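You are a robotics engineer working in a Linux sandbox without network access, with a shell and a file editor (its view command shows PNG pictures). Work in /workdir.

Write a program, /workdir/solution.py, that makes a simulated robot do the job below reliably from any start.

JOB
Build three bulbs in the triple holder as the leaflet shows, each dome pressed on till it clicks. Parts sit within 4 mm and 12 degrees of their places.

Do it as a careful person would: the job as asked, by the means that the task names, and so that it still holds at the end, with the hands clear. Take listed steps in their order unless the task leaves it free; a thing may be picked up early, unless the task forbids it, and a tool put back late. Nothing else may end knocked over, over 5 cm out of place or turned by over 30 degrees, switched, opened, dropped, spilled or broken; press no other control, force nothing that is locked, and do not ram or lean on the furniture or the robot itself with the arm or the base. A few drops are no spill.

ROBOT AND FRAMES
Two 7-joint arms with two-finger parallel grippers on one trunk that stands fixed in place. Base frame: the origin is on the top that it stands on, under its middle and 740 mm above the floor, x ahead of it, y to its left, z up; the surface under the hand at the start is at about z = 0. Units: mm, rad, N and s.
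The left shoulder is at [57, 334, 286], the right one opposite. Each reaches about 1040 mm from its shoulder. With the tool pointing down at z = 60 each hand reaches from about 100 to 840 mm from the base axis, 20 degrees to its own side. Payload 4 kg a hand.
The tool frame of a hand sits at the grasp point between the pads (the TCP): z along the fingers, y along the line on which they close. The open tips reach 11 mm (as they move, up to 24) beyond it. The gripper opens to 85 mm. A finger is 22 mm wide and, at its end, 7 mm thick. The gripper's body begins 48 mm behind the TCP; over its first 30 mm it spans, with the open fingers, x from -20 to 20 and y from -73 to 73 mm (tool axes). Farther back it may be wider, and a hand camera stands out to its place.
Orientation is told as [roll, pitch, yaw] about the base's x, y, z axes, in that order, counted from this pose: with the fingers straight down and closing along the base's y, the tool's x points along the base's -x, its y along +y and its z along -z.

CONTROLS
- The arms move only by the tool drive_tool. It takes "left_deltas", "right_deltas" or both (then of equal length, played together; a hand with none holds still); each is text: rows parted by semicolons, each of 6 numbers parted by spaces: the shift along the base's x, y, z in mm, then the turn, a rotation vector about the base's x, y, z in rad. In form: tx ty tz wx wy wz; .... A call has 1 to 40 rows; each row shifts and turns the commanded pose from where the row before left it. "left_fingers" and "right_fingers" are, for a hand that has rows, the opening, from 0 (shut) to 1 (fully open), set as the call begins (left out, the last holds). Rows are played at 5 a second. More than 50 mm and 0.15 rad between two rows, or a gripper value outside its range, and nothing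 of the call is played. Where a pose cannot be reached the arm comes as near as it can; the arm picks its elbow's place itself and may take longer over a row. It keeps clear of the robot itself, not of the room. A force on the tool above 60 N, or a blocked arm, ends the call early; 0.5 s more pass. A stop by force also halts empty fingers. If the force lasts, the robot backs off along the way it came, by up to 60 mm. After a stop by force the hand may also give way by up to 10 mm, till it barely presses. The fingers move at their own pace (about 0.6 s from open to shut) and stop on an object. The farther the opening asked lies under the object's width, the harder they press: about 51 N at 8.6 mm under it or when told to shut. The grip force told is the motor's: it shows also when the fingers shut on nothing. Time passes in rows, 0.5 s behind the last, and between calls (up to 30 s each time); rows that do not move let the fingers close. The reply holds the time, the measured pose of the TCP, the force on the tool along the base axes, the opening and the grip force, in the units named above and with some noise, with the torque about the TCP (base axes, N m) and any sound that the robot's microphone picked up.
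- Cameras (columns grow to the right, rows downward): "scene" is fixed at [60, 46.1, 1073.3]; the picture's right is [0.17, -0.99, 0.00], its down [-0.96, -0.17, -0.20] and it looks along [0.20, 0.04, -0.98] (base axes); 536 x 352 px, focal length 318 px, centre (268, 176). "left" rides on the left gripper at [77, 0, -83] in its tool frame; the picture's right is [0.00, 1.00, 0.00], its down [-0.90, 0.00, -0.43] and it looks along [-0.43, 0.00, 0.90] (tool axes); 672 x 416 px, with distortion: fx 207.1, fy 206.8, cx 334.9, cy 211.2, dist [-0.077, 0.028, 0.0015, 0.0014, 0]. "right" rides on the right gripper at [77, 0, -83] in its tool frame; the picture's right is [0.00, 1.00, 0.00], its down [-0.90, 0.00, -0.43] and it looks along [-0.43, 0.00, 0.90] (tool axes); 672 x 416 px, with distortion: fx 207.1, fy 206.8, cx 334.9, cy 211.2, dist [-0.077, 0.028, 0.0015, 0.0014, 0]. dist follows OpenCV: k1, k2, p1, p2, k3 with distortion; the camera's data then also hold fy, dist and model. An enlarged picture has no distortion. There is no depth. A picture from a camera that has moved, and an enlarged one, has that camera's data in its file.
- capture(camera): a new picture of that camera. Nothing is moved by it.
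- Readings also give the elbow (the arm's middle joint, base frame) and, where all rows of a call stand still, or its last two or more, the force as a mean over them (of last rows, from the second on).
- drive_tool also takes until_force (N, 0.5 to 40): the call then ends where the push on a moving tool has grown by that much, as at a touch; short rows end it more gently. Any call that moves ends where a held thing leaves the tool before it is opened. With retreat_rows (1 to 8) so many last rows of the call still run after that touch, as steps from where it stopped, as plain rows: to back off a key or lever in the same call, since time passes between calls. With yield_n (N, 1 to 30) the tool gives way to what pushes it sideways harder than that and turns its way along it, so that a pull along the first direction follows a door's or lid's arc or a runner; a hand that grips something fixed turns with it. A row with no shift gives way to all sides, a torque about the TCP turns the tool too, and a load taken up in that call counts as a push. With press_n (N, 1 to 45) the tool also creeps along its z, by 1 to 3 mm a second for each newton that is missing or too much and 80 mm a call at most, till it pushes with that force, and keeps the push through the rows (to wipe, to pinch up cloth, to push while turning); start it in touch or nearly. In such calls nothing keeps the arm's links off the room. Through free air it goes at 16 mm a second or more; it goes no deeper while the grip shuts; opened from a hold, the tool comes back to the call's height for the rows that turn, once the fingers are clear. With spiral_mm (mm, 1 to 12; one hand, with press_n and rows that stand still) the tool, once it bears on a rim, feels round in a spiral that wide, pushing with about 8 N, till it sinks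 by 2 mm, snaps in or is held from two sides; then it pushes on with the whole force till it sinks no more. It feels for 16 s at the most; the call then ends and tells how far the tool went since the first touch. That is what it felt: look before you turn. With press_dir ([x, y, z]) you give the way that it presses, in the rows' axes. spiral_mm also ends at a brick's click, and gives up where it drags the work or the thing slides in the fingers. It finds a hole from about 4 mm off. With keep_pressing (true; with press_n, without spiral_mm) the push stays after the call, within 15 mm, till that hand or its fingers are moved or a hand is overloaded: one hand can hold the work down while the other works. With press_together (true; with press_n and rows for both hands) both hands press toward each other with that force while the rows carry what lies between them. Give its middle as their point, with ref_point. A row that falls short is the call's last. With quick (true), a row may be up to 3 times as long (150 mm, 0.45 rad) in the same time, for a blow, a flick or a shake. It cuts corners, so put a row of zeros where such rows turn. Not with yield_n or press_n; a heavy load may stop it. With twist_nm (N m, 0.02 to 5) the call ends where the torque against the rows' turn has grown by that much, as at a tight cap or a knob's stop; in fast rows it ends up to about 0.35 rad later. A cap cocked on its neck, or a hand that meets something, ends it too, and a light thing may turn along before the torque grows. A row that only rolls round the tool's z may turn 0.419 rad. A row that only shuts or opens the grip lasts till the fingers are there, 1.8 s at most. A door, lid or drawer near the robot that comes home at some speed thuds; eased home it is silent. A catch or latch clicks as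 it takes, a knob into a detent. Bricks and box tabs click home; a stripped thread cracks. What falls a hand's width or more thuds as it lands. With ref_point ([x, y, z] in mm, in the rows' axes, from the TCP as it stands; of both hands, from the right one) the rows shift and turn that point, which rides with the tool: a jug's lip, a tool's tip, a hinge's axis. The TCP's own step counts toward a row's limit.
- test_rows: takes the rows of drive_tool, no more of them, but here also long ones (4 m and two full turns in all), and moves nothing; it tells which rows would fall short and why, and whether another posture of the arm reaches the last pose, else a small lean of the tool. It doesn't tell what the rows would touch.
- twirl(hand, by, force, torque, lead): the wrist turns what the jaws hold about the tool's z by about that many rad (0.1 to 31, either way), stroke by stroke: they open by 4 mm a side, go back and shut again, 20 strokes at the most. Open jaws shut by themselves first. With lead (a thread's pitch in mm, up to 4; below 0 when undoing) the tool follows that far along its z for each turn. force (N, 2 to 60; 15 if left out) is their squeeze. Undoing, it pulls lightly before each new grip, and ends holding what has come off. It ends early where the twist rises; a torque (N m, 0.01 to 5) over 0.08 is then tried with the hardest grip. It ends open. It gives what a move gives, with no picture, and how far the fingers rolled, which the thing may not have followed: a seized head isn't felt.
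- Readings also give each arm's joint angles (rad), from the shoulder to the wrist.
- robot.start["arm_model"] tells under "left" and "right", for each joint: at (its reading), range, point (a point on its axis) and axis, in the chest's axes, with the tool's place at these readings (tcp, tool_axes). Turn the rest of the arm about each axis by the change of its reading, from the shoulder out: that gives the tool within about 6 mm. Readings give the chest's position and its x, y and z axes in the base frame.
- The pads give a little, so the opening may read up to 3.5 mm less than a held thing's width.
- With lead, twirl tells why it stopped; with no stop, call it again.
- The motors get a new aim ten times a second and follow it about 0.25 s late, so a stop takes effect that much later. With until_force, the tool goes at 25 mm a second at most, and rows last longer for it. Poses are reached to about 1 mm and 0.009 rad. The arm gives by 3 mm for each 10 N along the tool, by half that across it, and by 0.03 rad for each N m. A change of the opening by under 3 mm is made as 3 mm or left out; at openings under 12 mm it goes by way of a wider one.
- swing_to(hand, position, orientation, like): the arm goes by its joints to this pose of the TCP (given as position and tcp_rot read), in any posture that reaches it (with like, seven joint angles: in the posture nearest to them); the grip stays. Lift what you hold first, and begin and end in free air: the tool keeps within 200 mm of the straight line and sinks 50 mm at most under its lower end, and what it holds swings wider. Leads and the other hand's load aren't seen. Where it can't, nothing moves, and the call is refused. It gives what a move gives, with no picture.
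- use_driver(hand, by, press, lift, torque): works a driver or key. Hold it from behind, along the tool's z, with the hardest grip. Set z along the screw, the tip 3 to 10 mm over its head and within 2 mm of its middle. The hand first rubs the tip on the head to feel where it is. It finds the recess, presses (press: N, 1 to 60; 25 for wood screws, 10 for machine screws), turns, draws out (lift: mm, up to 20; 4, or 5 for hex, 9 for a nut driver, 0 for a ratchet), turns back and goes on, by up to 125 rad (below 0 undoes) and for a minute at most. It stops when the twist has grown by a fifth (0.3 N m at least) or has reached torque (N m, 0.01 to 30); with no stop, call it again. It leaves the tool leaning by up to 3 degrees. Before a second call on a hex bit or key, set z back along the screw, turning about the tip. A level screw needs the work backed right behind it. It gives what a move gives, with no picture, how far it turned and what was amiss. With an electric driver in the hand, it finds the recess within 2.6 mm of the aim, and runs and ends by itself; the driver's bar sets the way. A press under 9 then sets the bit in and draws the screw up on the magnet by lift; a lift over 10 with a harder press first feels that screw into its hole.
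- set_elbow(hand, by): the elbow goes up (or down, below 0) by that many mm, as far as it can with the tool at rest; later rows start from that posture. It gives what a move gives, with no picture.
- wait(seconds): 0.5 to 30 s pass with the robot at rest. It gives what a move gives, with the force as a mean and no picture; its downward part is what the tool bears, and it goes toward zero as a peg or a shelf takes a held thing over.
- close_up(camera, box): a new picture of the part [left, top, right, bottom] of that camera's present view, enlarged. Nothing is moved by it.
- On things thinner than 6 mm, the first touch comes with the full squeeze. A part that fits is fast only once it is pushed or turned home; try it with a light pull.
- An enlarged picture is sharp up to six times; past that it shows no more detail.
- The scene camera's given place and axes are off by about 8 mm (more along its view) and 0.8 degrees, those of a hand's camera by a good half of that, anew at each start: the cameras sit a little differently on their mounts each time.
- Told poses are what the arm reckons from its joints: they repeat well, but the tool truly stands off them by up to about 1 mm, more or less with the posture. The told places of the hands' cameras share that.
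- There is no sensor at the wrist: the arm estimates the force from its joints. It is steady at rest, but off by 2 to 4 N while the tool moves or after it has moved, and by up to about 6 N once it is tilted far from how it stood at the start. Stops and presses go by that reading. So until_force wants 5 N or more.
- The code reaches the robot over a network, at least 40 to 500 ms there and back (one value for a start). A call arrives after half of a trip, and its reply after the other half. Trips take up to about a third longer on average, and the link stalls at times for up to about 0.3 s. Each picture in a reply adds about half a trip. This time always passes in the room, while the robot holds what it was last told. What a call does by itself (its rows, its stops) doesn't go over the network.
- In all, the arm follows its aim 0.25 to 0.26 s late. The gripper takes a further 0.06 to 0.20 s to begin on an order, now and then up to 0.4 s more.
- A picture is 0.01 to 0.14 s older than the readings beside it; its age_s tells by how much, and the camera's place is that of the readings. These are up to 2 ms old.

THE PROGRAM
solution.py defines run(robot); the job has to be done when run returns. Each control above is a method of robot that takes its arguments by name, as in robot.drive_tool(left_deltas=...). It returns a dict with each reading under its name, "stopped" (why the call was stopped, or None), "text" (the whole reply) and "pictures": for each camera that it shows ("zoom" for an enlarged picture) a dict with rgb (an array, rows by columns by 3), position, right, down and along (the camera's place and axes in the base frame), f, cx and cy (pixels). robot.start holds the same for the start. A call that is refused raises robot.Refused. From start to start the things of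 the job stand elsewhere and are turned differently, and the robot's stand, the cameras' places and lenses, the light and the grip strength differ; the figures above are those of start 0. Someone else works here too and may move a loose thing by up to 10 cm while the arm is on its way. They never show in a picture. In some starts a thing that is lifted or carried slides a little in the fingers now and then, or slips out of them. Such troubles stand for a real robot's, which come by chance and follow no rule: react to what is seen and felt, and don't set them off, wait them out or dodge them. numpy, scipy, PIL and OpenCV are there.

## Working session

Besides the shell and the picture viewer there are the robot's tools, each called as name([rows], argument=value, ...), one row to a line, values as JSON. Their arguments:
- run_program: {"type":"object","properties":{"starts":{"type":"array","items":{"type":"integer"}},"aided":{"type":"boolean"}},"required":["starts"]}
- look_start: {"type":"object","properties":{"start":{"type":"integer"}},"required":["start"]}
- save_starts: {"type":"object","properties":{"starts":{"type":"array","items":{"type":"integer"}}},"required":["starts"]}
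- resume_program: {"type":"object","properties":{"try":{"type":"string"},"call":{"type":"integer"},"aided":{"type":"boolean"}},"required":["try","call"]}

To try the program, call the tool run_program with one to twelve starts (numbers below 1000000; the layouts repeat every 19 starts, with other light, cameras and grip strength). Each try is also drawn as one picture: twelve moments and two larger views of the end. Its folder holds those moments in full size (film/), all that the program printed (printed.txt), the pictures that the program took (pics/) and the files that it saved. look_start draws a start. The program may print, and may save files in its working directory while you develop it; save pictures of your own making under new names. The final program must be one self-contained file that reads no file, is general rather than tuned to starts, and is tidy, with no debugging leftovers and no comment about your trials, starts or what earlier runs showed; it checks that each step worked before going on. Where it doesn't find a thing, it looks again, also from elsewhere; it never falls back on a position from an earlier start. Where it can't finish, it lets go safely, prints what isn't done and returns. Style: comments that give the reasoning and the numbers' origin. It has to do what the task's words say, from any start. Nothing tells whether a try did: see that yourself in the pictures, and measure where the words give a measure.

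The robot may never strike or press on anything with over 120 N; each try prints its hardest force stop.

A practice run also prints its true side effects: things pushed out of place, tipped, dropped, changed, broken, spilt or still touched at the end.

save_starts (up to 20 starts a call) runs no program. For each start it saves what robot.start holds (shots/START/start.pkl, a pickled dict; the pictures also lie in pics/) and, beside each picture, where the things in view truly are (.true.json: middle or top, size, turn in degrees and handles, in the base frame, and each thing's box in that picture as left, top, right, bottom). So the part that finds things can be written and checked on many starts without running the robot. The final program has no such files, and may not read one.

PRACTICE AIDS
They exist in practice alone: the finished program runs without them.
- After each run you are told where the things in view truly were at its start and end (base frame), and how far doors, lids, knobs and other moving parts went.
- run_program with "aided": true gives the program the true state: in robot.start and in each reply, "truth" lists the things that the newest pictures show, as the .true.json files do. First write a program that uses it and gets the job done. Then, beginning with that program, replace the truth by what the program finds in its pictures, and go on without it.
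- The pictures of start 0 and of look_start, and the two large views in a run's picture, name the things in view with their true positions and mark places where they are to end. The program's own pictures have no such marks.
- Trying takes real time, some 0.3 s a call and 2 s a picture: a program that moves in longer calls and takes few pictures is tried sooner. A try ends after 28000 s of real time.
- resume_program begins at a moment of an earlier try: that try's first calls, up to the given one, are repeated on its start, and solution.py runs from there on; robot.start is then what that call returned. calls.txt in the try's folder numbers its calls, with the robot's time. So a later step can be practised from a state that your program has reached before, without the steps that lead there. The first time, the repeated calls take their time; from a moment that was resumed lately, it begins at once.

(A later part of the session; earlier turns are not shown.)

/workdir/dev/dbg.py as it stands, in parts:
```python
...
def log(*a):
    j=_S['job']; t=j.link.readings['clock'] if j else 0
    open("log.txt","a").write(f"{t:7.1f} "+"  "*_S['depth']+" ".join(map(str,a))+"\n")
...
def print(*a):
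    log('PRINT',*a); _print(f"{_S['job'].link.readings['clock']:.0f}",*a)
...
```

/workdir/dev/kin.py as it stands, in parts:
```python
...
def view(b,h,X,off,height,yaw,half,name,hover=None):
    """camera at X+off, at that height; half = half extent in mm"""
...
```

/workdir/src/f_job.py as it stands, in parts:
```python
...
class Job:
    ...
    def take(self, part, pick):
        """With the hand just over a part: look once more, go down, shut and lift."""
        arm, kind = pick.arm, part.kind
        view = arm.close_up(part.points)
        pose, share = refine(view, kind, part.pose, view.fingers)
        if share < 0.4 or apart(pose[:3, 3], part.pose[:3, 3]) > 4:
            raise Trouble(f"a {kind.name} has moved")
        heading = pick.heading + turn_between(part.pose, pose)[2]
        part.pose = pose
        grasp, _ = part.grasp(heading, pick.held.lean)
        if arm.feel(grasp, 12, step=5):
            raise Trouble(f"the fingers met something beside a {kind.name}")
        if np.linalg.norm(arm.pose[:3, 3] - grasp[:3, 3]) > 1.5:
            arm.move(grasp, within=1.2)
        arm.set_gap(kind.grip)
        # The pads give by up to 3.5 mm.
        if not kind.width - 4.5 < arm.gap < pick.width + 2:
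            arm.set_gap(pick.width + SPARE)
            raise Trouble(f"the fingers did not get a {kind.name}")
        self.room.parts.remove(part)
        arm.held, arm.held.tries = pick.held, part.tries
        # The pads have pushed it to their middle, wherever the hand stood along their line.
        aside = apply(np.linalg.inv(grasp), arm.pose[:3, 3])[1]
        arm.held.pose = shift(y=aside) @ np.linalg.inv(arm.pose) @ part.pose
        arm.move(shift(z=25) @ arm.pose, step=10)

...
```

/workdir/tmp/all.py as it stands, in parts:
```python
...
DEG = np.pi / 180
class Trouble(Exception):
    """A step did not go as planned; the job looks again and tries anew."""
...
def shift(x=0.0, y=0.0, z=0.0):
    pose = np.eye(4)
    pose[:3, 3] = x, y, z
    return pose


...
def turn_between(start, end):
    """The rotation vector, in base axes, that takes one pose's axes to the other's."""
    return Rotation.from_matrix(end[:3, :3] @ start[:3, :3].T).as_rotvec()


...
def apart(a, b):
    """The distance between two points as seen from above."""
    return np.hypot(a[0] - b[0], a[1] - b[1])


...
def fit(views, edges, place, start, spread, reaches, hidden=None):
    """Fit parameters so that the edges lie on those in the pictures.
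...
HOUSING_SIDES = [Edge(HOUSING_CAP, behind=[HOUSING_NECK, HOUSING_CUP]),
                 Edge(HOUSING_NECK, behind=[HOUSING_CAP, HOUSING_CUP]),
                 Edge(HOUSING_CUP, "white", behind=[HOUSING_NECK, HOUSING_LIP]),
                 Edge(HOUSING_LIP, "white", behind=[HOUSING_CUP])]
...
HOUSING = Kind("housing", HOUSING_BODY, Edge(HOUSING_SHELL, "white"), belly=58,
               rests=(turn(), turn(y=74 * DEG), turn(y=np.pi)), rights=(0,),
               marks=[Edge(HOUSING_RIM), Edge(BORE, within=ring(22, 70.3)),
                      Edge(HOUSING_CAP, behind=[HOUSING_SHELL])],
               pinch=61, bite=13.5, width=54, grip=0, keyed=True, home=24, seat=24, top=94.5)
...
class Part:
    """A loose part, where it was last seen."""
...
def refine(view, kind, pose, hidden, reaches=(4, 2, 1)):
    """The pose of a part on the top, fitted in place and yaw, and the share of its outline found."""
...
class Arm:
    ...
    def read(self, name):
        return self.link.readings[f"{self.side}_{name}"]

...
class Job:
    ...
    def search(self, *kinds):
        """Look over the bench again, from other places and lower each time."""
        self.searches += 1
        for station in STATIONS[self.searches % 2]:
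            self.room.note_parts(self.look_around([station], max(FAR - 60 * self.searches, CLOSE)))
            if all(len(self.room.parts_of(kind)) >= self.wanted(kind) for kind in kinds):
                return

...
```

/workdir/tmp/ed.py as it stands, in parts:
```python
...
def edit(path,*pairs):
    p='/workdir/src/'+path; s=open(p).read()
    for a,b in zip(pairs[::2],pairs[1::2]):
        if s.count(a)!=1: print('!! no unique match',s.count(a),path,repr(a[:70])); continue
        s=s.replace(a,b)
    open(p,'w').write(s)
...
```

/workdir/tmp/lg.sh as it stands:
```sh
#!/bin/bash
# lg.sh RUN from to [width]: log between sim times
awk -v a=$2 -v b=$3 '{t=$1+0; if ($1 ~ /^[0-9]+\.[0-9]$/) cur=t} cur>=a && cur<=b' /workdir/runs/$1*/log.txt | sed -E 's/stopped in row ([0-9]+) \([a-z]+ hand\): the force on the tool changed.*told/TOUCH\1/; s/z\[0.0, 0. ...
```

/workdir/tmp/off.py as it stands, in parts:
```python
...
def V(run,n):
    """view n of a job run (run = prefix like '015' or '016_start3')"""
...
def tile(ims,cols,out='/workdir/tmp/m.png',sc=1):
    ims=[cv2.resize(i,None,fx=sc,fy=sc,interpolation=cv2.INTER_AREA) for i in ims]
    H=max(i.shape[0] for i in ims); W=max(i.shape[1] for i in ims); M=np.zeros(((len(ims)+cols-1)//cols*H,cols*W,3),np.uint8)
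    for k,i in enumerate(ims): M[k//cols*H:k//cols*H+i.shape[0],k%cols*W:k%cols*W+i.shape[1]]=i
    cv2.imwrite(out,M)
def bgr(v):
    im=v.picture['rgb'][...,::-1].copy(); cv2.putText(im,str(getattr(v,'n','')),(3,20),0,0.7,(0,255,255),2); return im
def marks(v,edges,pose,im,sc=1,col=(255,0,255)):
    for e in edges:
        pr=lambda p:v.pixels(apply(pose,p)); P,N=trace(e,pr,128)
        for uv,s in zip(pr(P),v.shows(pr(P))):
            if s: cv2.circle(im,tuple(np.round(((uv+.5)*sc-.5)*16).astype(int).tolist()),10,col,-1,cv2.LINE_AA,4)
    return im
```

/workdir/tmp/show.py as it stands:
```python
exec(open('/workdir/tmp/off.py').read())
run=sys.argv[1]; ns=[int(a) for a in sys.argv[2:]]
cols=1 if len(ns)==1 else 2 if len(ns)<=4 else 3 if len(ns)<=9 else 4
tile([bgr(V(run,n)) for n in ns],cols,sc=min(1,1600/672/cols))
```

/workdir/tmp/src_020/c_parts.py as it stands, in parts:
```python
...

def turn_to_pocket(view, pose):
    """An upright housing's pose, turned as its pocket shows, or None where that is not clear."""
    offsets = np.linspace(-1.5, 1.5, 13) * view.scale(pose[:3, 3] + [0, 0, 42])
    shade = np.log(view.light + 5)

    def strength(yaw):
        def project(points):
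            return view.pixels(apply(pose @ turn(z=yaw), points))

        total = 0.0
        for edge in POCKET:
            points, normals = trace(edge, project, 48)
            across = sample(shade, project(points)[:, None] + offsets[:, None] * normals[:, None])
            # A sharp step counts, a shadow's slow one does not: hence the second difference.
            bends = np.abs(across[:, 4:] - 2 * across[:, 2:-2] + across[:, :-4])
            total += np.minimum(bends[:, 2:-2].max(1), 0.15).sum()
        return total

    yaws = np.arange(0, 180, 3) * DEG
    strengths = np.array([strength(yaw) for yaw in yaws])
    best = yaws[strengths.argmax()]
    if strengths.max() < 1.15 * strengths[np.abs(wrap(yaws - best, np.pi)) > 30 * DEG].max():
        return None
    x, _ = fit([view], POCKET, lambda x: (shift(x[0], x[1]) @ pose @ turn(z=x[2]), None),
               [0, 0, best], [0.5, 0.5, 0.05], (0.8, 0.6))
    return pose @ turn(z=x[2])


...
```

View /workdir/tmp/m.png

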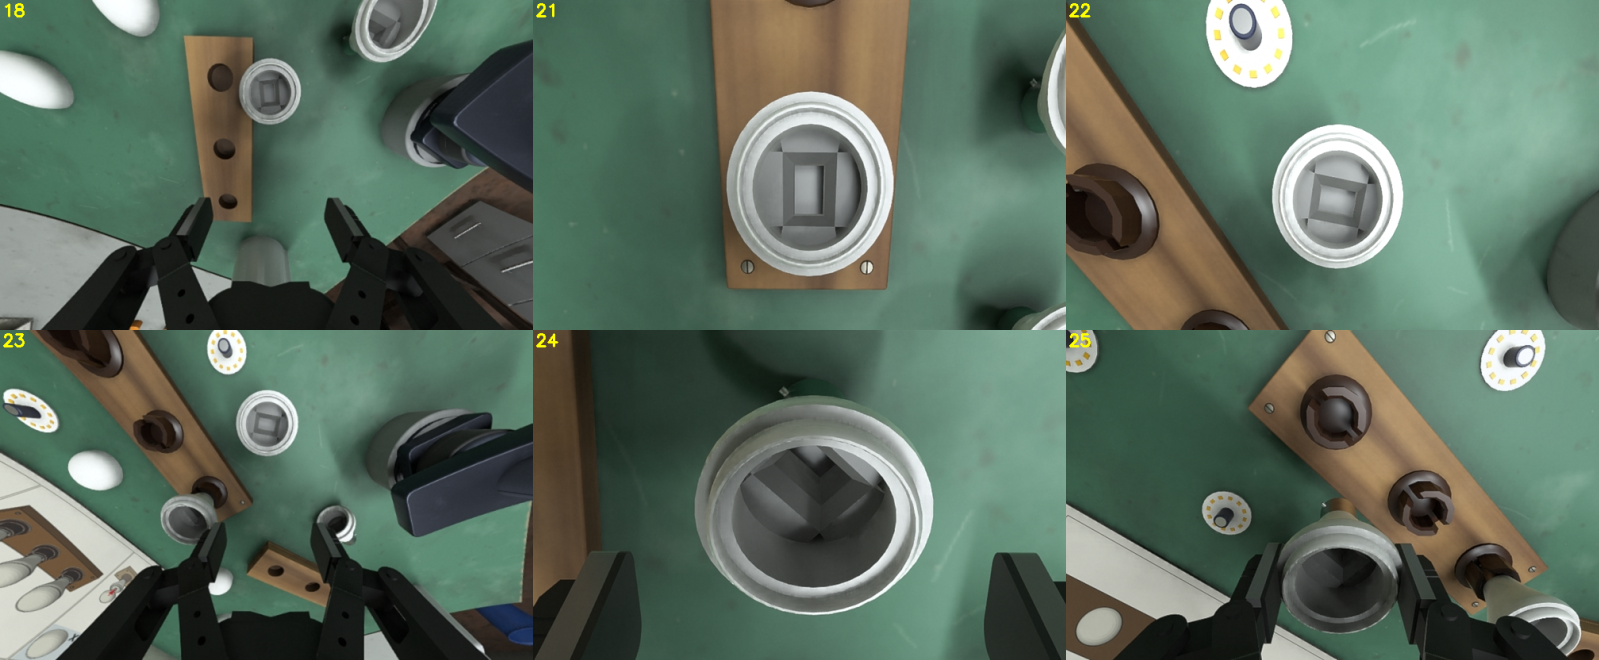

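```bash
cd /workdir && cat tmp/off.py; sed -n 1,400p runs/020_start53/calls.txt | awk '$0 ~ /24[0-9]\.|25[0-9]\./' | cut -c1-150 | head -30
```

```text
import glob,pickle,json,types,time,sys,os
src=''.join(open(f).read() for f in sorted(glob.glob('/workdir/src/[a-z]_*.py')))
exec(compile(src,'/workdir/tmp/all.py','exec')); open('/workdir/tmp/all.py','w').write(src)
np.set_printoptions(precision=2,suppress=True,linewidth=170)
EXTRA={0:[('lamp driver',185,-191,170)],1:[('diode plate',131,-651,0)],5:[('lamp driver',111,-398,-18)],8:[('lamp driver',86,-419,-176)],15:[('lamp driver',122,-441,7),('housing board',205,159,-63)],17:[('diode plate',126,-470,0)]}
def truth(s):
    s%=19; th={}
    for c in('scene','left','right'):
        for t in json.load(open(f'/workdir/shots/{s}/pics/000_{c}.true.json'))['things']: th[(t['name'],*t['centre'][:2])]=t['yaw']
    return [(*k,v) for k,v in th.items()]+EXTRA.get(s,[])
NAME={'housing':'bulb housing','driver':'lamp driver','diode plate':'diode plate','dome':'bulb dome'}
def rundir(s): return glob.glob(f'/workdir/runs/01[234]_start{s}')[0]
def load(f,room=None,fix=None):
    d=pickle.load(open(f,'rb'))
    rd=dict(d['readings']); rd['pictures']={'left':d['picture'],'right':d['picture']}
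    link=Link(types.SimpleNamespace(start=rd),room or Room()); arm=[a for a in link.arms if a.side==d['side']][0]
    arm.cast=d['cast']; arm.fix=d['fix'] if fix is None else fix
    v=View(d['picture'],arm); v.d=d; return v
def overlay(v,sets,sc=1,col=(255,0,255),im=None):
    if im is None: im=cv2.resize(v.picture['rgb'],None,fx=sc,fy=sc,interpolation=cv2.INTER_CUBIC)[...,::-1].copy()
    for P in sets:
        P=P[v.depth(P)>5]
        if len(P)<3: continue
        uv=v.pixels(P); uv=uv[hull_of(uv)]
        cv2.polylines(im,[np.round(((uv+.5)*sc-.5)*16).astype(np.int32)],True,col,1,cv2.LINE_AA,4)
    return im
def survey(s):
    room=Room(); R=rundir(s)
    V=[load(f,room) for f in sorted(glob.glob(R+'/start_*.pkl'))+sorted(glob.glob(R+'/sv*.pkl'))]
    for v in V: room.add_floor(v)
    return room,V
KN={k.name:k for k in KINDS}
def V(run,n):
    """view n of a job run (run = prefix like '015' or '016_start3')"""
    R=glob.glob(f'/workdir/runs/{run}*')[0] if '_' not in run else f'/workdir/runs/{run}'
    d=pickle.load(open(f'{R}/v{n:03d}.pkl','rb')); d['picture']['rgb']=cv2.imdecode(d['picture'].pop('png'),1)[...,::-1].copy()
    room=Room(); r=d['room']; room.outline=r['outline']; room.leaflet=r['leaflet'] and Solid(*r['leaflet']); room.boards=[Solid(*b) for b in r['boards']]
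    room.holder=r['holder']; room.built=r['built']; room.parts=[Part(KN[k],p) for k,p in r['parts']]
    rd=dict(d['readings']); rd['pictures']={'left':d['picture'],'right':d['picture']}
    link=Link(types.SimpleNamespace(start=rd),room); arm=[a for a in link.arms if a.side==d['side']][0]
    arm.cast=d['cast']; arm.fix=d['fix']; arm.holder=d['holder']
    if d['held']: arm.held=Part(KN[d['held'][0]],d['held'][1])
    v=View(d['picture'],arm); v.d=d; v.room=room; v.n=n; return v
def tile(ims,cols,out='/workdir/tmp/m.png',sc=1):
    ims=[cv2.resize(i,None,fx=sc,fy=sc,interpolation=cv2.INTER_AREA) for i in ims]
    H=max(i.shape[0] for i in ims); W=max(i.shape[1] for i in ims); M=np.zeros(((len(ims)+cols-1)//cols*H,cols*W,3),np.uint8)
    for k,i in enumerate(ims): M[k//cols*H:k//cols*H+i.shape[0],k%cols*W:k%cols*W+i.shape[1]]=i
    cv2.imwrite(out,M)
def bgr(v):
    im=v.picture['rgb'][...,::-1].copy(); cv2.putText(im,str(getattr(v,'n','')),(3,20),0,0.7,(0,255,255),2); return im
def marks(v,edges,pose,im,sc=1,col=(255,0,255)):
    for e in edges:
        pr=lambda p:v.pixels(apply(pose,p)); P,N=trace(e,pr,128)
        for uv,s in zip(pr(P),v.shows(pr(P))):
            if s: cv2.circle(im,tuple(np.round(((uv+.5)*sc-.5)*16).astype(int).tolist()),10,col,-1,cv2.LINE_AA,4)
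    return im
147 241.4 s drive_tool
148 244.1 s drive_tool
149 244.3 s close_up
150 244.6 s capture
151 246.5 s test_rows
152 247.7 s drive_tool
153 250.8 s drive_tool
154 253.2 s drive_tool
155 253.4 s close_up
156 255.3 s drive_tool
157 255.6 s test_rows
158 256.7 s drive_tool
159 258.8 s drive_tool
160 259.0 s capture
161 259.6 s test_rows
```

```bash
cd /workdir && cat > tmp/t13.py <<'E'
exec(open('/workdir/tmp/off.py').read())
ims=[]
for n in (32,36,40,44,48,52,60,72):
    v=V('020_start53',n); p=[q for q in v.room.parts if q.kind is HOUSING][0]
    pose,sh=refine(v,HOUSING,p.pose,v.fingers)
    sides=HOUSING_SIDES[:]
    HOUSING_SIDES[:]=[e._replace(field=None) for e in sides]
    pose2,sh2=refine(v,HOUSING,p.pose,v.fingers); HOUSING_SIDES[:]=sides
    print(n,v.tool[:3,3].round(),round(sh,2),(pose-p.pose)[:3,3],round(sh2,2),(pose2-p.pose)[:3,3],Part(HOUSING,pose2).middle-p.middle, turn_between(p.pose,pose2)/DEG)
    ims.append(marks(v,sides,p.pose,marks(v,sides,pose2,bgr(v),col=(0,255,255))))
tile(ims[:4],2)
E
python tmp/t13.py
```

```text
32 [129.   4.  63.] 0.42 [-1.63  7.91  0.  ] 0.5 [-9.45  4.87  0.  ] [-1.29  7.26  0.  ] [ 0.   -0.    8.74]
36 [130.   4.  63.] 0.42 [-12.76   4.52   0.  ] 0.59 [15.21  8.32  0.  ] [-1.17  7.32  0.  ] [ -0.     0.   -16.93]
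40 [130.   5.  64.] 0.41 [-4.5   6.85  0.  ] 0.59 [14.89  7.97  0.  ] [-1.32  6.98  0.  ] [ -0.     0.   -16.75]
44 [129.   6.  65.] 0.44 [-3.62  7.    0.  ] 0.65 [14.62  7.91  0.  ] [-1.13  6.88  0.  ] [  0.     0.   -16.28]
48 [130.   4.  64.] 0.44 [6.19 8.73 0.  ] 0.62 [16.61  7.87  0.  ] [-1.35  7.04  0.  ] [ -0.     0.   -18.56]
52 [129.   6.  65.] 0.44 [-4.67  6.13  0.  ] 0.56 [19.06  6.84  0.  ] [-1.12  6.31  0.  ] [  0.     0.   -20.86]
60 [131.   4.  64.] 0.39 [-21.99  -0.43   0.  ] 0.7 [18.37  8.    0.  ] [-1.89  7.51  0.  ] [  0.     0.   -20.94]
72 [131.   5.  65.] 0.42 [-28.67  -6.72   0.  ] 0.6 [14.    8.12  0.  ] [-1.12  7.02  0.  ] [  0.     0.   -15.63]
```

View /workdir/tmp/m.png

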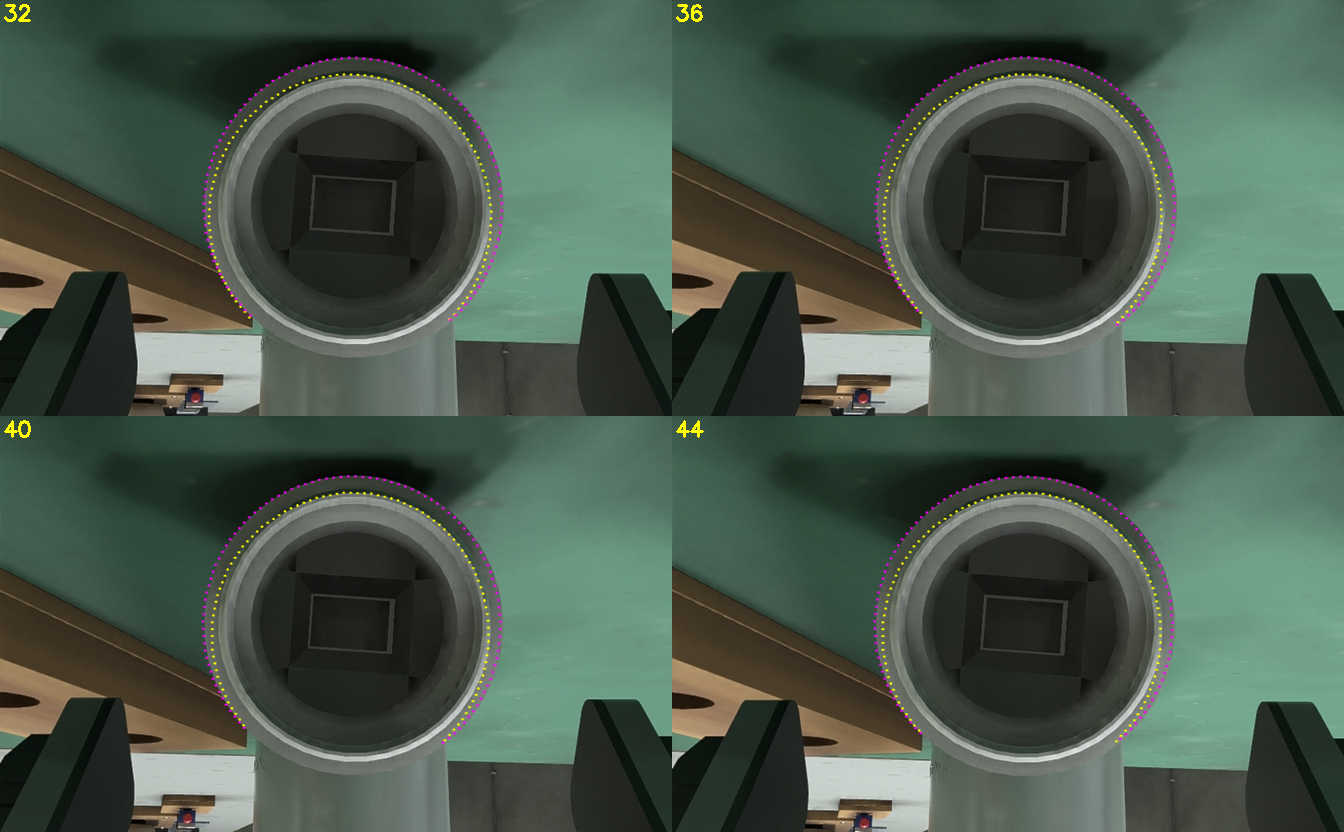

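```bash
cd /workdir && python - <<'E'
exec(open('tmp/ed.py').read())
edit('c_parts.py','''def turn_to_pocket(view, pose):''','''def is_there(view, part):
    """Whether a picture, from whatever side and in whatever shadow, has edges just where a part's are."""
    edges = HOUSING_SIDES if part.kind is HOUSING else [part.kind.edge]
    _, share = fit([view], [edge._replace(field=None) for edge in edges], lambda x: (shift(*x) @ part.pose, None),
                   [0, 0], [0.7, 0.7], (1.5, 1), lambda _: view.fingers)
    return share > 0.4


def turn_to_pocket(view, pose):''')
edit('f_job.py','''        if share < 0.4 or apart(pose[:3, 3], part.pose[:3, 3]) > 4:
            raise Trouble(f"a {kind.name} has moved")
''','''        if not part.upright or share < 0.4 or apart(pose[:3, 3], part.pose[:3, 3]) > 4:
            # The look from above was the better one; where it keeps finding the part, it is believed.
            pose = part.pose
            if part.tries < 4 and not is_there(view, part):
                raise Trouble(f"a {kind.name} has moved")
''')
E
cat > tmp/t13.py <<'E'
exec(open('/workdir/tmp/off.py').read())
for n in (32,36,40,44,48,52,60,72):
    v=V('020_start53',n); p=[q for q in v.room.parts if q.kind is HOUSING][0]
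    print(n,is_there(v,p),[is_there(v,Part(HOUSING,shift(*d)@p.pose)) for d in ((5,0),(0,8),(10,0),(0,20),(-30,0),(0,-20),(20,20))])
E
python tmp/t13.py; ./build.sh
```

```text
32 True [np.False_, np.True_, np.False_, np.True_, np.False_, np.False_, np.False_]
36 True [np.False_, np.False_, np.False_, np.True_, np.False_, np.False_, np.False_]
40 True [np.False_, np.False_, np.False_, np.False_, np.False_, np.False_, np.False_]
44 True [np.False_, np.False_, np.False_, np.True_, np.False_, np.False_, np.False_]
48 True [np.False_, np.False_, np.False_, np.True_, np.False_, np.False_, np.False_]
52 True [np.False_, np.False_, np.False_, np.True_, np.False_, np.False_, np.False_]
60 True [np.False_, np.True_, np.False_, np.True_, np.False_, np.False_, np.False_]
72 True [np.False_, np.False_, np.False_, np.False_, np.False_, np.False_, np.False_]
```

```bash
cd /workdir && tmp/lg.sh 020_start46 225 300 170 | grep -v '^   *<' | head -120
```

```text
  226.3     . drive l 15 {'until_force': 18} [299.2, -85.3, 101.2] F [1.0, 1.4, 0.2] g 52.8 q3 0.028 ez 626 stopped in row 13 (left hand): the force on the tool changed b
  226.3     -> False
  227.5   . drive l 3  [298.7, -85.5, 126.8] F [0.6, -0.5, -2.2] g 52.8 q3 0.028 ez 636   
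  228.4   . drive l 2  [244.8, -84.3, 127.0] F [1.3, 0.9, -1.7] g 52.8 q3 0.026 ez 646   
  228.4   V31 left f 349
  228.4   measure_held V31 <housing [0.9 0.1 9.1] yaw -90 zz -1.00 s1.00 t0.00 o0>
  228.4     -> (P[ 0.    0.96 67.11]h-90.1z[0.007, 0.004, -1.0], 0.76)
  228.4   find_seat V31 left 2 arr(416, 672)
  228.4     -> P[299.16 -86.23   0.  ]h90.0
  230.0   . drive l 2  [298.3, -86.0, 126.2] F [-0.1, 0.6, -0.7] g 52.8 q3 0.024 ez 635   
  230.0   lower left P[298.69 -85.    91.1 ]h-0.1z[0.007, -0.004, -1.0] 44.00
  230.8     . drive l 1  [298.1, -84.8, 120.1] F [0.2, 0.0, -0.3] g 52.8 q3 0.028 ez 635   
  231.6     . drive l 1  [298.6, -85.2, 117.4] F [1.0, -0.1, -1.9] g 52.8 q3 0.03 ez 631   
  232.3     . drive l 1  [299.4, -84.6, 113.2] F [1.5, 0.9, -0.4] g 52.8 q3 0.026 ez 632   
  235.4     . drive l 15 {'until_force': 18} [299.9, -85.2, 101.1] F [1.4, 1.6, -0.5] g 52.8 q3 0.021 ez 625 stopped in row 13 (left hand): the force on the tool changed 
  235.4     -> False
  236.6   . drive l 3  [299.0, -84.4, 127.1] F [-0.3, -0.1, -0.6] g 52.8 q3 0.024 ez 635   
  237.6   . drive l 2  [244.8, -85.5, 127.1] F [2.9, 0.0, -1.3] g 52.8 q3 0.023 ez 645   
  237.6   V32 left f 347
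  237.6   measure_held V32 <housing [0.4 1.2 9.1] yaw -90 zz -1.00 s1.00 t0.00 o0>
  237.6     -> (P[ 0.33  0.16 67.09]h-90.1z[0.008, 0.004, -1.0], 0.80)
  237.6   find_seat V32 left 2 arr(416, 672)
  237.6     -> P[299.66 -85.74   0.  ]h90.0
  239.9   . drive l 2  [299.9, -85.5, 126.3] F [1.0, 0.4, -1.8] g 52.8 q3 0.024 ez 635   
  239.9   lower left P[300.   -85.31  91.09]h-0.1z[0.008, -0.004, -1.0] 44.00
  240.7     . drive l 1  [299.3, -85.4, 120.4] F [2.1, -0.2, -0.3] g 52.8 q3 0.026 ez 634   
  241.5     . drive l 1  [300.2, -86.0, 116.6] F [1.9, 0.0, -0.2] g 52.8 q3 0.028 ez 631   
  243.0     . drive l 1  [300.5, -84.3, 113.9] F [1.2, -0.7, -1.8] g 52.8 q3 0.024 ez 631   
  246.0     . drive l 15 {'until_force': 18} [301.0, -85.3, 101.2] F [1.0, 1.8, -0.8] g 52.8 q3 0.023 ez 626 stopped in row 12 (left hand): the force on the tool changed 
  246.0     -> False
  247.2   . drive l 3  [300.8, -85.0, 127.0] F [0.4, 0.8, -1.7] g 52.8 q3 0.026 ez 635   
  248.2   . drive l 2  [244.0, -85.5, 126.7] F [1.0, 1.1, -0.2] g 52.8 q3 0.024 ez 646   
  248.2   V33 left f 348
  248.2   measure_held V33 <housing [0.8 0.4 9.1] yaw -90 zz -1.00 s1.00 t0.00 o0>
  248.2     -> (P[-0.18  0.19 67.02]h-90.1z[0.009, 0.004, -1.0], 0.71)
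  248.2   find_seat V33 left 2 arr(416, 672)
  248.2     -> P[299.23 -85.94   0.  ]h90.0
  249.7   . drive l 2  [298.4, -85.6, 125.8] F [1.2, 0.8, -1.2] g 52.8 q3 0.023 ez 635   
  249.7   lower left P[297.61 -85.49  91.01]h-0.1z[0.009, -0.004, -1.0] 44.00
  250.5     . drive l 1  [296.1, -85.7, 120.3] F [1.3, -0.4, 0.6] g 52.8 q3 0.03 ez 634   
  251.3     . drive l 1  [298.4, -85.4, 116.5] F [0.6, -0.6, -0.2] g 52.8 q3 0.024 ez 632   
  252.0     . drive l 1  [297.5, -84.6, 113.4] F [0.8, -0.4, -0.1] g 52.8 q3 0.024 ez 631   
  255.1     . drive l 15 {'until_force': 18} [297.5, -86.4, 101.1] F [1.0, 1.4, -0.1] g 52.8 q3 0.028 ez 626 stopped in row 13 (left hand): the force on the tool changed 
  255.1     -> False
  256.4   . drive l 3  [297.8, -86.8, 127.3] F [1.0, 0.6, -2.4] g 52.8 q3 0.03 ez 636   
  257.4   . drive l 2  [243.1, -84.1, 126.4] F [2.9, -0.8, -1.8] g 52.8 q3 0.021 ez 646   
  257.4   V34 left f 344
  257.4   measure_held V34 <housing [0.3 0.4 9. ] yaw -90 zz -1.00 s1.00 t0.00 o0>
  257.4     -> (P[-0.01  0.05 66.99]h-90.1z[0.008, 0.004, -1.0], 0.93)
  257.4   find_seat V34 left 2 arr(416, 672)
  257.4     -> P[299.42 -85.67   0.  ]h90.0
  259.0   . drive l 2  [299.8, -85.8, 126.1] F [0.6, 1.5, -1.8] g 52.8 q3 0.021 ez 634   
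  259.0   lower left P[298.92 -85.35  90.99]h-0.1z[0.008, -0.004, -1.0] 44.00
  259.9     . drive l 1  [299.3, -85.0, 120.2] F [0.9, -0.2, 0.0] g 52.8 q3 0.023 ez 634   
  260.7     . drive l 1  [299.0, -85.5, 117.2] F [2.3, 0.3, 0.0] g 52.8 q3 0.028 ez 633   
  261.5     . drive l 1  [299.1, -85.3, 113.4] F [2.6, 0.7, 0.5] g 52.8 q3 0.026 ez 630   
  264.6     . drive l 15 {'until_force': 18} [299.0, -85.3, 101.3] F [1.2, 0.5, 0.9] g 52.8 q3 0.021 ez 625 stopped in row 13 (left hand): the force on the tool changed b
  264.6     -> False
  265.7   . drive l 3  [298.7, -85.2, 126.7] F [1.4, -0.5, -2.7] g 52.8 q3 0.021 ez 635   
  266.8   . drive l 2  [243.4, -85.2, 126.9] F [0.8, -0.2, -0.5] g 52.8 q3 0.017 ez 646   
  266.8   !! the housing does not go in
  266.8 PRINT Trying again: the housing does not go in.
  266.8 recover
  268.4   . drive l 5  [244.7, -85.2, 167.3] F [1.8, -0.8, -1.3] g 52.8 q3 0.017 ez 658   
  268.4   set_down left
  271.5     . drive l 7  [389.1, 60.6, 78.3] F [1.1, -0.5, -1.7] g 52.8 q3 -0.103 ez 636   
  274.4     . drive l 11 {'until_force': 6} [390.1, 60.3, 67.4] F [0.7, -0.2, 0.0] g 52.8 q3 -0.098 ez 631 stopped in row 11 (left hand): the force on the tool changed by
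  276.0     . drive l 3 {'fingers': 0.77} [390.2, 60.3, 67.4] F [0.7, -0.3, -0.4] g 66.4 q3 -0.098 ez 631   
  277.6     . drive l 5  [388.8, 60.7, 107.4] F [0.4, -0.2, -0.7] g 66.4 q3 -0.112 ez 649   
  277.6   face [243.4, -85.2, 0.0] 300 (left, right)
  279.9     . drive l 7  [205.2, -18.6, 217.0] F [0.3, 0.8, -0.9] g 66.4 q3 -0.34 ez 690   
  279.9     -> left
  279.9   V35 left f 207
  279.9   note_parts (V35)
  279.9     -> None 
  279.9 finish housing
  279.9   face [299.579, -85.507, 94.5] 255 (left, right) 2
  281.8     . drive l 3  [261.1, -18.3, 172.3] F [0.8, 0.0, 0.1] g 66.4 q3 -0.302 ez 674   
  281.8     -> left
  281.8   V36 left f 597
  281.8   is_home V36 housing P[299.58 -85.51   0.  ]h90.0
  281.8     -> False
  281.8   !! a housing is not in its place
  281.8 PRINT Trying again: a housing is not in its place.
  281.8 recover
  281.8   face [261.1, -18.3, 0.0] 300 (left, right)
  283.4     . drive l 3  [222.6, 48.4, 216.6] F [1.6, -0.5, 0.2] g 66.4 q3 -0.335 ez 701   
  283.4     -> left
  283.4   V37 left f 207
  283.4   note_parts (V37)
  283.4     -> None 
  283.4 next_pair housing
  283.4   -> (<housing [391.6  60.6  58. ] yaw -0 zz 1.00 s0.77 t0.52 o0>, 2)
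  283.4 inspect <housing [391.6  60.6  58. ] yaw -0 zz 1.00 s0.77 t0.52 o0>
  283.4   face [391.589, 60.636, 58.0] 215.00
  285.6     . drive l 5  [326.2, 98.8, 131.7] F [-0.5, 0.0, 0.4] g 66.4 q3 -0.136 ez 678   
  285.6     -> left
  285.6   V38 left f 429
  285.6   V39 left f 207
  285.6   note_parts (V38, V39)
  285.6     -> None 
  285.6   pocket V38 P[390.66  59.87   0.  ]h-0.0
  285.6     -> P[390.66  59.87   0.  ]h70.7
  285.6   -> <housing [390.7  59.9  58. ] yaw 71 zz 1.00 s0.85 t1.51 o1>
  285.6 fetch <housing [390.7  59.9  58. ] yaw 71 zz 1.00 s0.85 t1.51 o1> 2
  287.5   . drive l 3  [390.4, 58.9, 108.5] F [-0.4, 0.3, -1.8] g 66.4 q3 -0.148 ez 647   
  287.5   take <housing [390.7  59.9  58. ] yaw 71 zz 1.00 s0.85 t1.51 o1> Pick(left h326 l0 w54.1)
  287.5     V40 left f 845
  290.0     . drive l 9 {'until_force': 12} [389.5, 61.0, 68.1] F [0.9, 0.9, -1.0] g 66.4 q3 -0.124 ez 631   
  291.6     . drive l 3 {'fingers': 0.0} [389.4, 61.0, 68.3] F [1.0, 0.9, -0.9] g 52.0 q3 -0.124 ez 631   
  292.8     . drive l 3  [389.7, 61.4, 93.4] F [0.4, 0.2, -2.1] g 52.0 q3 -0.134 ez 643   
  292.8   -> (left, 2)
  292.8 insert left 2
  294.8   . drive l 6  [244.5, -71.8, 124.9] F [0.9, 0.3, -1.2] g 52.0 q3 -0.044 ez 649   
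  294.8   V41 left f 349
  294.8   measure_held V41 <housing [ 1.2  0.  10.3] yaw -105 zz -1.00 s1.00 t0.00 o0>
  294.8     -> (P[-0.08  0.38 68.27]h-104.9z[0.011, -0.002, -1.0], 0.91)
  294.8   find_seat V41 left 2 arr(416, 672)
  294.8     -> P[299.33 -85.77   0.  ]h90.0
  296.4   . drive l 2  [299.3, -85.0, 126.4] F [0.8, 1.3, -0.9] g 52.0 q3 -0.042 ez 634   
```

```bash
cd /workdir && tmp/lg.sh 020_start46 195 226 170 | grep -v '^   *<' | head -60; grep -n 'set_down' -A6 runs/020_start46/log.txt | head -0; python tmp/show.py 020_start46 27 29 30 38
```

```text
  196.0     . drive l 15 {'until_force': 18} [298.6, -175.7, 90.9] F [-1.6, 4.2, 11.2] g 53.6 q3 -0.045 ez 580   
  196.0     -> True
  197.8   . drive l 3 {'fingers': 0.79} [298.6, -175.4, 90.9] F [0.1, 0.7, 0.1] g 67.2 q3 -0.045 ez 580   
  199.6   . drive l 6  [299.0, -175.7, 125.5] F [0.6, -0.2, -2.3] g 67.2 q3 -0.047 ez 594   
  200.5   . drive l 1  [299.1, -175.4, 130.8] F [0.7, 0.4, -2.3] g 67.2 q3 -0.047 ez 596   
  200.5 finish housing
  200.5   face [299.612, -175.507, 94.5] 255 (left, right) 1
  203.0     . drive l 5  [232.6, -138.1, 171.6] F [1.1, 0.8, -1.9] g 67.2 q3 -0.201 ez 637   
  203.0     -> left
  203.0   V26 left f 597
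  203.0   is_home V26 housing P[ 299.61 -175.51    0.  ]h90.0
  203.0     -> True
  203.0 next_pair housing
  203.0   -> (<housing [445. 282.  58.] yaw -0 zz 1.00 s0.87 t0.56 o0>, 2)
  203.0 inspect <housing [445. 282.  58.] yaw -0 zz 1.00 s0.87 t0.56 o0>
  203.0   face [444.97, 281.988, 58.0] 215.00
  205.3     . drive l 7  [300.5, 72.7, 151.5] F [1.3, 0.6, -0.5] g 67.2 q3 -0.12 ez 685   
  207.4     . drive l 7  [367.3, 281.6, 131.8] F [-0.2, -0.5, -1.7] g 67.2 q3 0.042 ez 689   
  207.4     -> left
  207.4   V27 left f 427
  207.4   V28 left f 207
  207.4   note_parts (V27, V28)
  207.4     -> None 
  207.4   pocket V27 P[444.04 283.63   0.  ]h-0.0
  207.4     -> P[444.04 283.63   0.  ]h86.7
  207.4   -> <housing [444.  283.6  58. ] yaw 87 zz 1.00 s0.90 t1.60 o1>
  207.4 fetch <housing [444.  283.6  58. ] yaw 87 zz 1.00 s0.90 t1.60 o1> 2
  209.4   . drive l 3  [444.3, 284.0, 107.4] F [-0.9, 0.4, 1.2] g 67.2 q3 0.028 ez 662   
  209.4   take <housing [444.  283.6  58. ] yaw 87 zz 1.00 s0.90 t1.60 o1> Pick(left h357 l0 w54.2)
  209.4     V29 left f 846
  211.8     . drive l 8 {'until_force': 12} [443.4, 283.6, 68.7] F [1.9, 0.5, 1.4] g 67.2 q3 0.021 ez 645   
  213.8     . drive l 3 {'fingers': 0.0} [443.3, 283.7, 68.8] F [1.9, 0.4, 1.5] g 53.6 q3 0.023 ez 645   
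  215.2     . drive l 3  [443.4, 283.6, 94.1] F [1.8, -1.4, -1.8] g 53.6 q3 0.024 ez 657   
  215.2   -> (left, 2)
  215.2 insert left 2
  217.3   . drive l 7  [343.7, 98.7, 109.7] F [-0.2, 1.1, -1.7] g 53.2 q3 0.028 ez 669   
  219.2   . drive l 6  [243.8, -85.2, 126.5] F [0.3, 0.5, -0.9] g 53.2 q3 0.021 ez 645   
  219.2   V30 left f 347
  219.2   measure_held V30 <housing [ 0.3 -0.  10.8] yaw -90 zz -1.00 s1.00 t0.00 o0>
  219.2     -> (P[ 0.55 -0.13 67.11]h-90.1z[0.006, 0.004, -1.0], 0.93)
  219.2   find_seat V30 left 2 arr(416, 672)
  219.2     -> P[299.79 -85.31   0.  ]h90.0
  220.8   . drive l 2  [299.7, -85.2, 126.8] F [0.1, 0.3, -1.1] g 53.2 q3 0.033 ez 636   
  220.8   lower left P[298.82 -85.17  91.1 ]h-0.1z[0.006, -0.004, -1.0] 44.00
  221.6     . drive l 1  [298.8, -84.8, 120.8] F [0.2, 1.0, -0.1] g 53.2 q3 0.028 ez 634   
  222.4     . drive l 1  [298.5, -85.6, 116.9] F [1.1, 0.6, -0.7] g 53.2 q3 0.03 ez 632   
  223.1     . drive l 1  [299.0, -84.8, 113.5] F [0.6, 0.3, 1.4] g 53.2 q3 0.028 ez 631   
```

View /workdir/tmp/m.png

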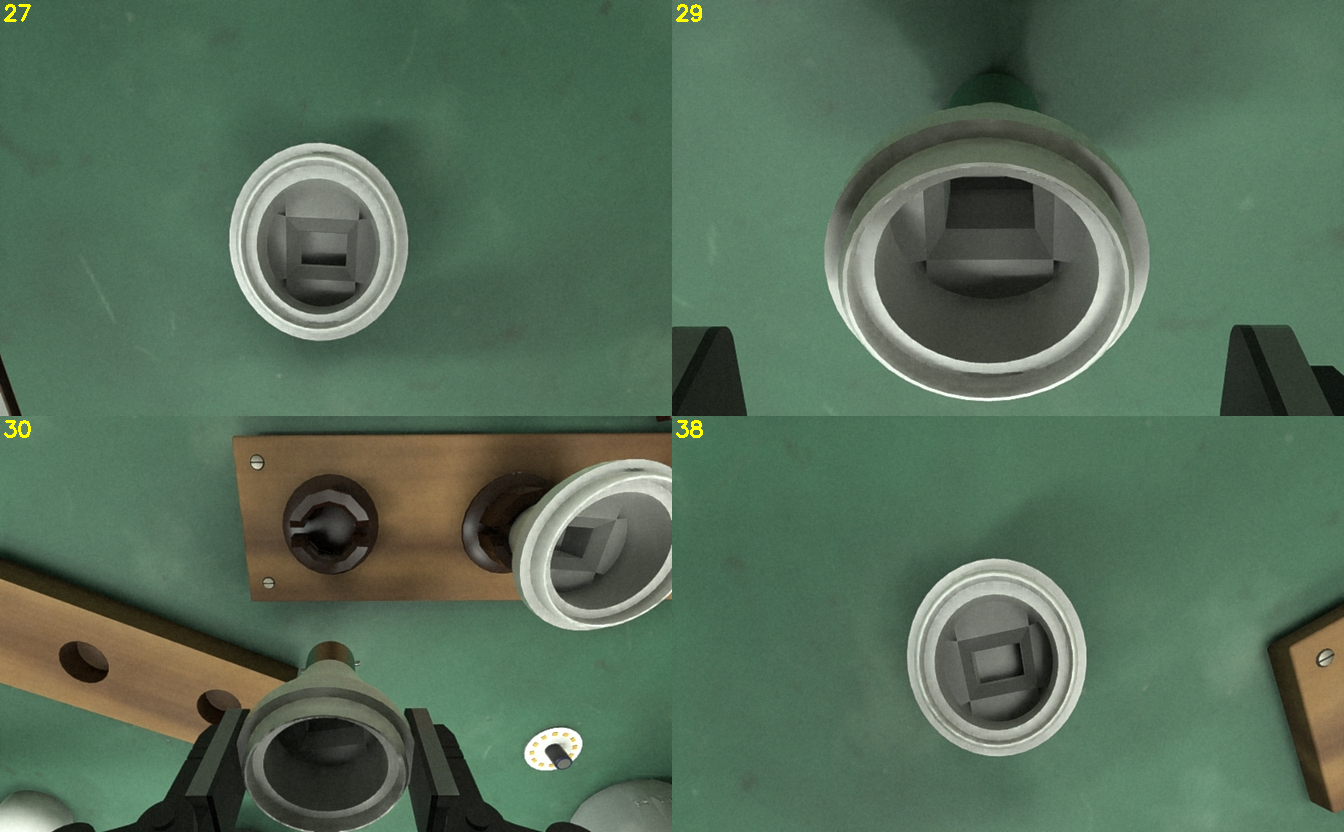

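```bash
cd /workdir && python - <<'E'
import glob,re
for f in sorted(glob.glob('runs/01[5-9]*/log.txt')+glob.glob('runs/02*/log.txt')):
    L=open(f).read().split('\n'); out=[]
    for i,l in enumerate(L):
        m=re.search(r'take <(housing|dome|diode plate|driver) .* yaw (-?\d+) zz (\S+).*Pick\(\w+ h(-?\d+) l(-?\d+)',l)
        if m and m[1] in('housing',):
            g=[re.search(r' g (\S+)',x)[1] for x in L[i+1:i+22] if ' g ' in x]
            j=[k for k,x in enumerate([x for x in L[i+1:i+22] if ' g ' in x]) if "'fingers': 0.0" in x]
            if j: out.append(f"{(int(m[4])-int(m[2]))%30}/l{m[5]}:{' '.join(g[j[0]:j[0]+5:2])}")
    print(f[5:18],' | '.join(out))
E
```

```text
015_start0/lo 
017_start0/lo 
017_start3/lo 
017_start6/lo 
018_start27/l 15/l0:51.9 51.9 51.9 | 0/l0:53.7 53.7 53.7 | 0/l0:53.7 53.7 53.7
018_start34/l 15/l0:52.1 52.1 52.1 | 15/l0:52.1 52.1 52.1 | 0/l0:53.5 53.5 53.5
018_start36/l 15/l0:52.1 52.1 52.1 | 15/l0:52.1 52.1 52.1 | 0/l-22:53.5 53.5 53.5 | 0/l0:53.5 53.5 53.5
019_start0/lo 
020_start46/l 15/l0:52.0 52.0 52.0 | 0/l0:53.6 53.6 53.6 | 0/l0:53.6 53.2 53.2 | 15/l0:52.0 52.0 52.0
020_start53/l 15/l0:52.0 52.0 52.0 | 15/l0:52.0 52.0 52.0
020_start55/l 15/l0:52.0 52.0 52.0 | 15/l0:52.0 52.0 52.0 | 15/l-22:52.0 52.0 52.0 | 15/l0:52.0 52.0 52.0
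```

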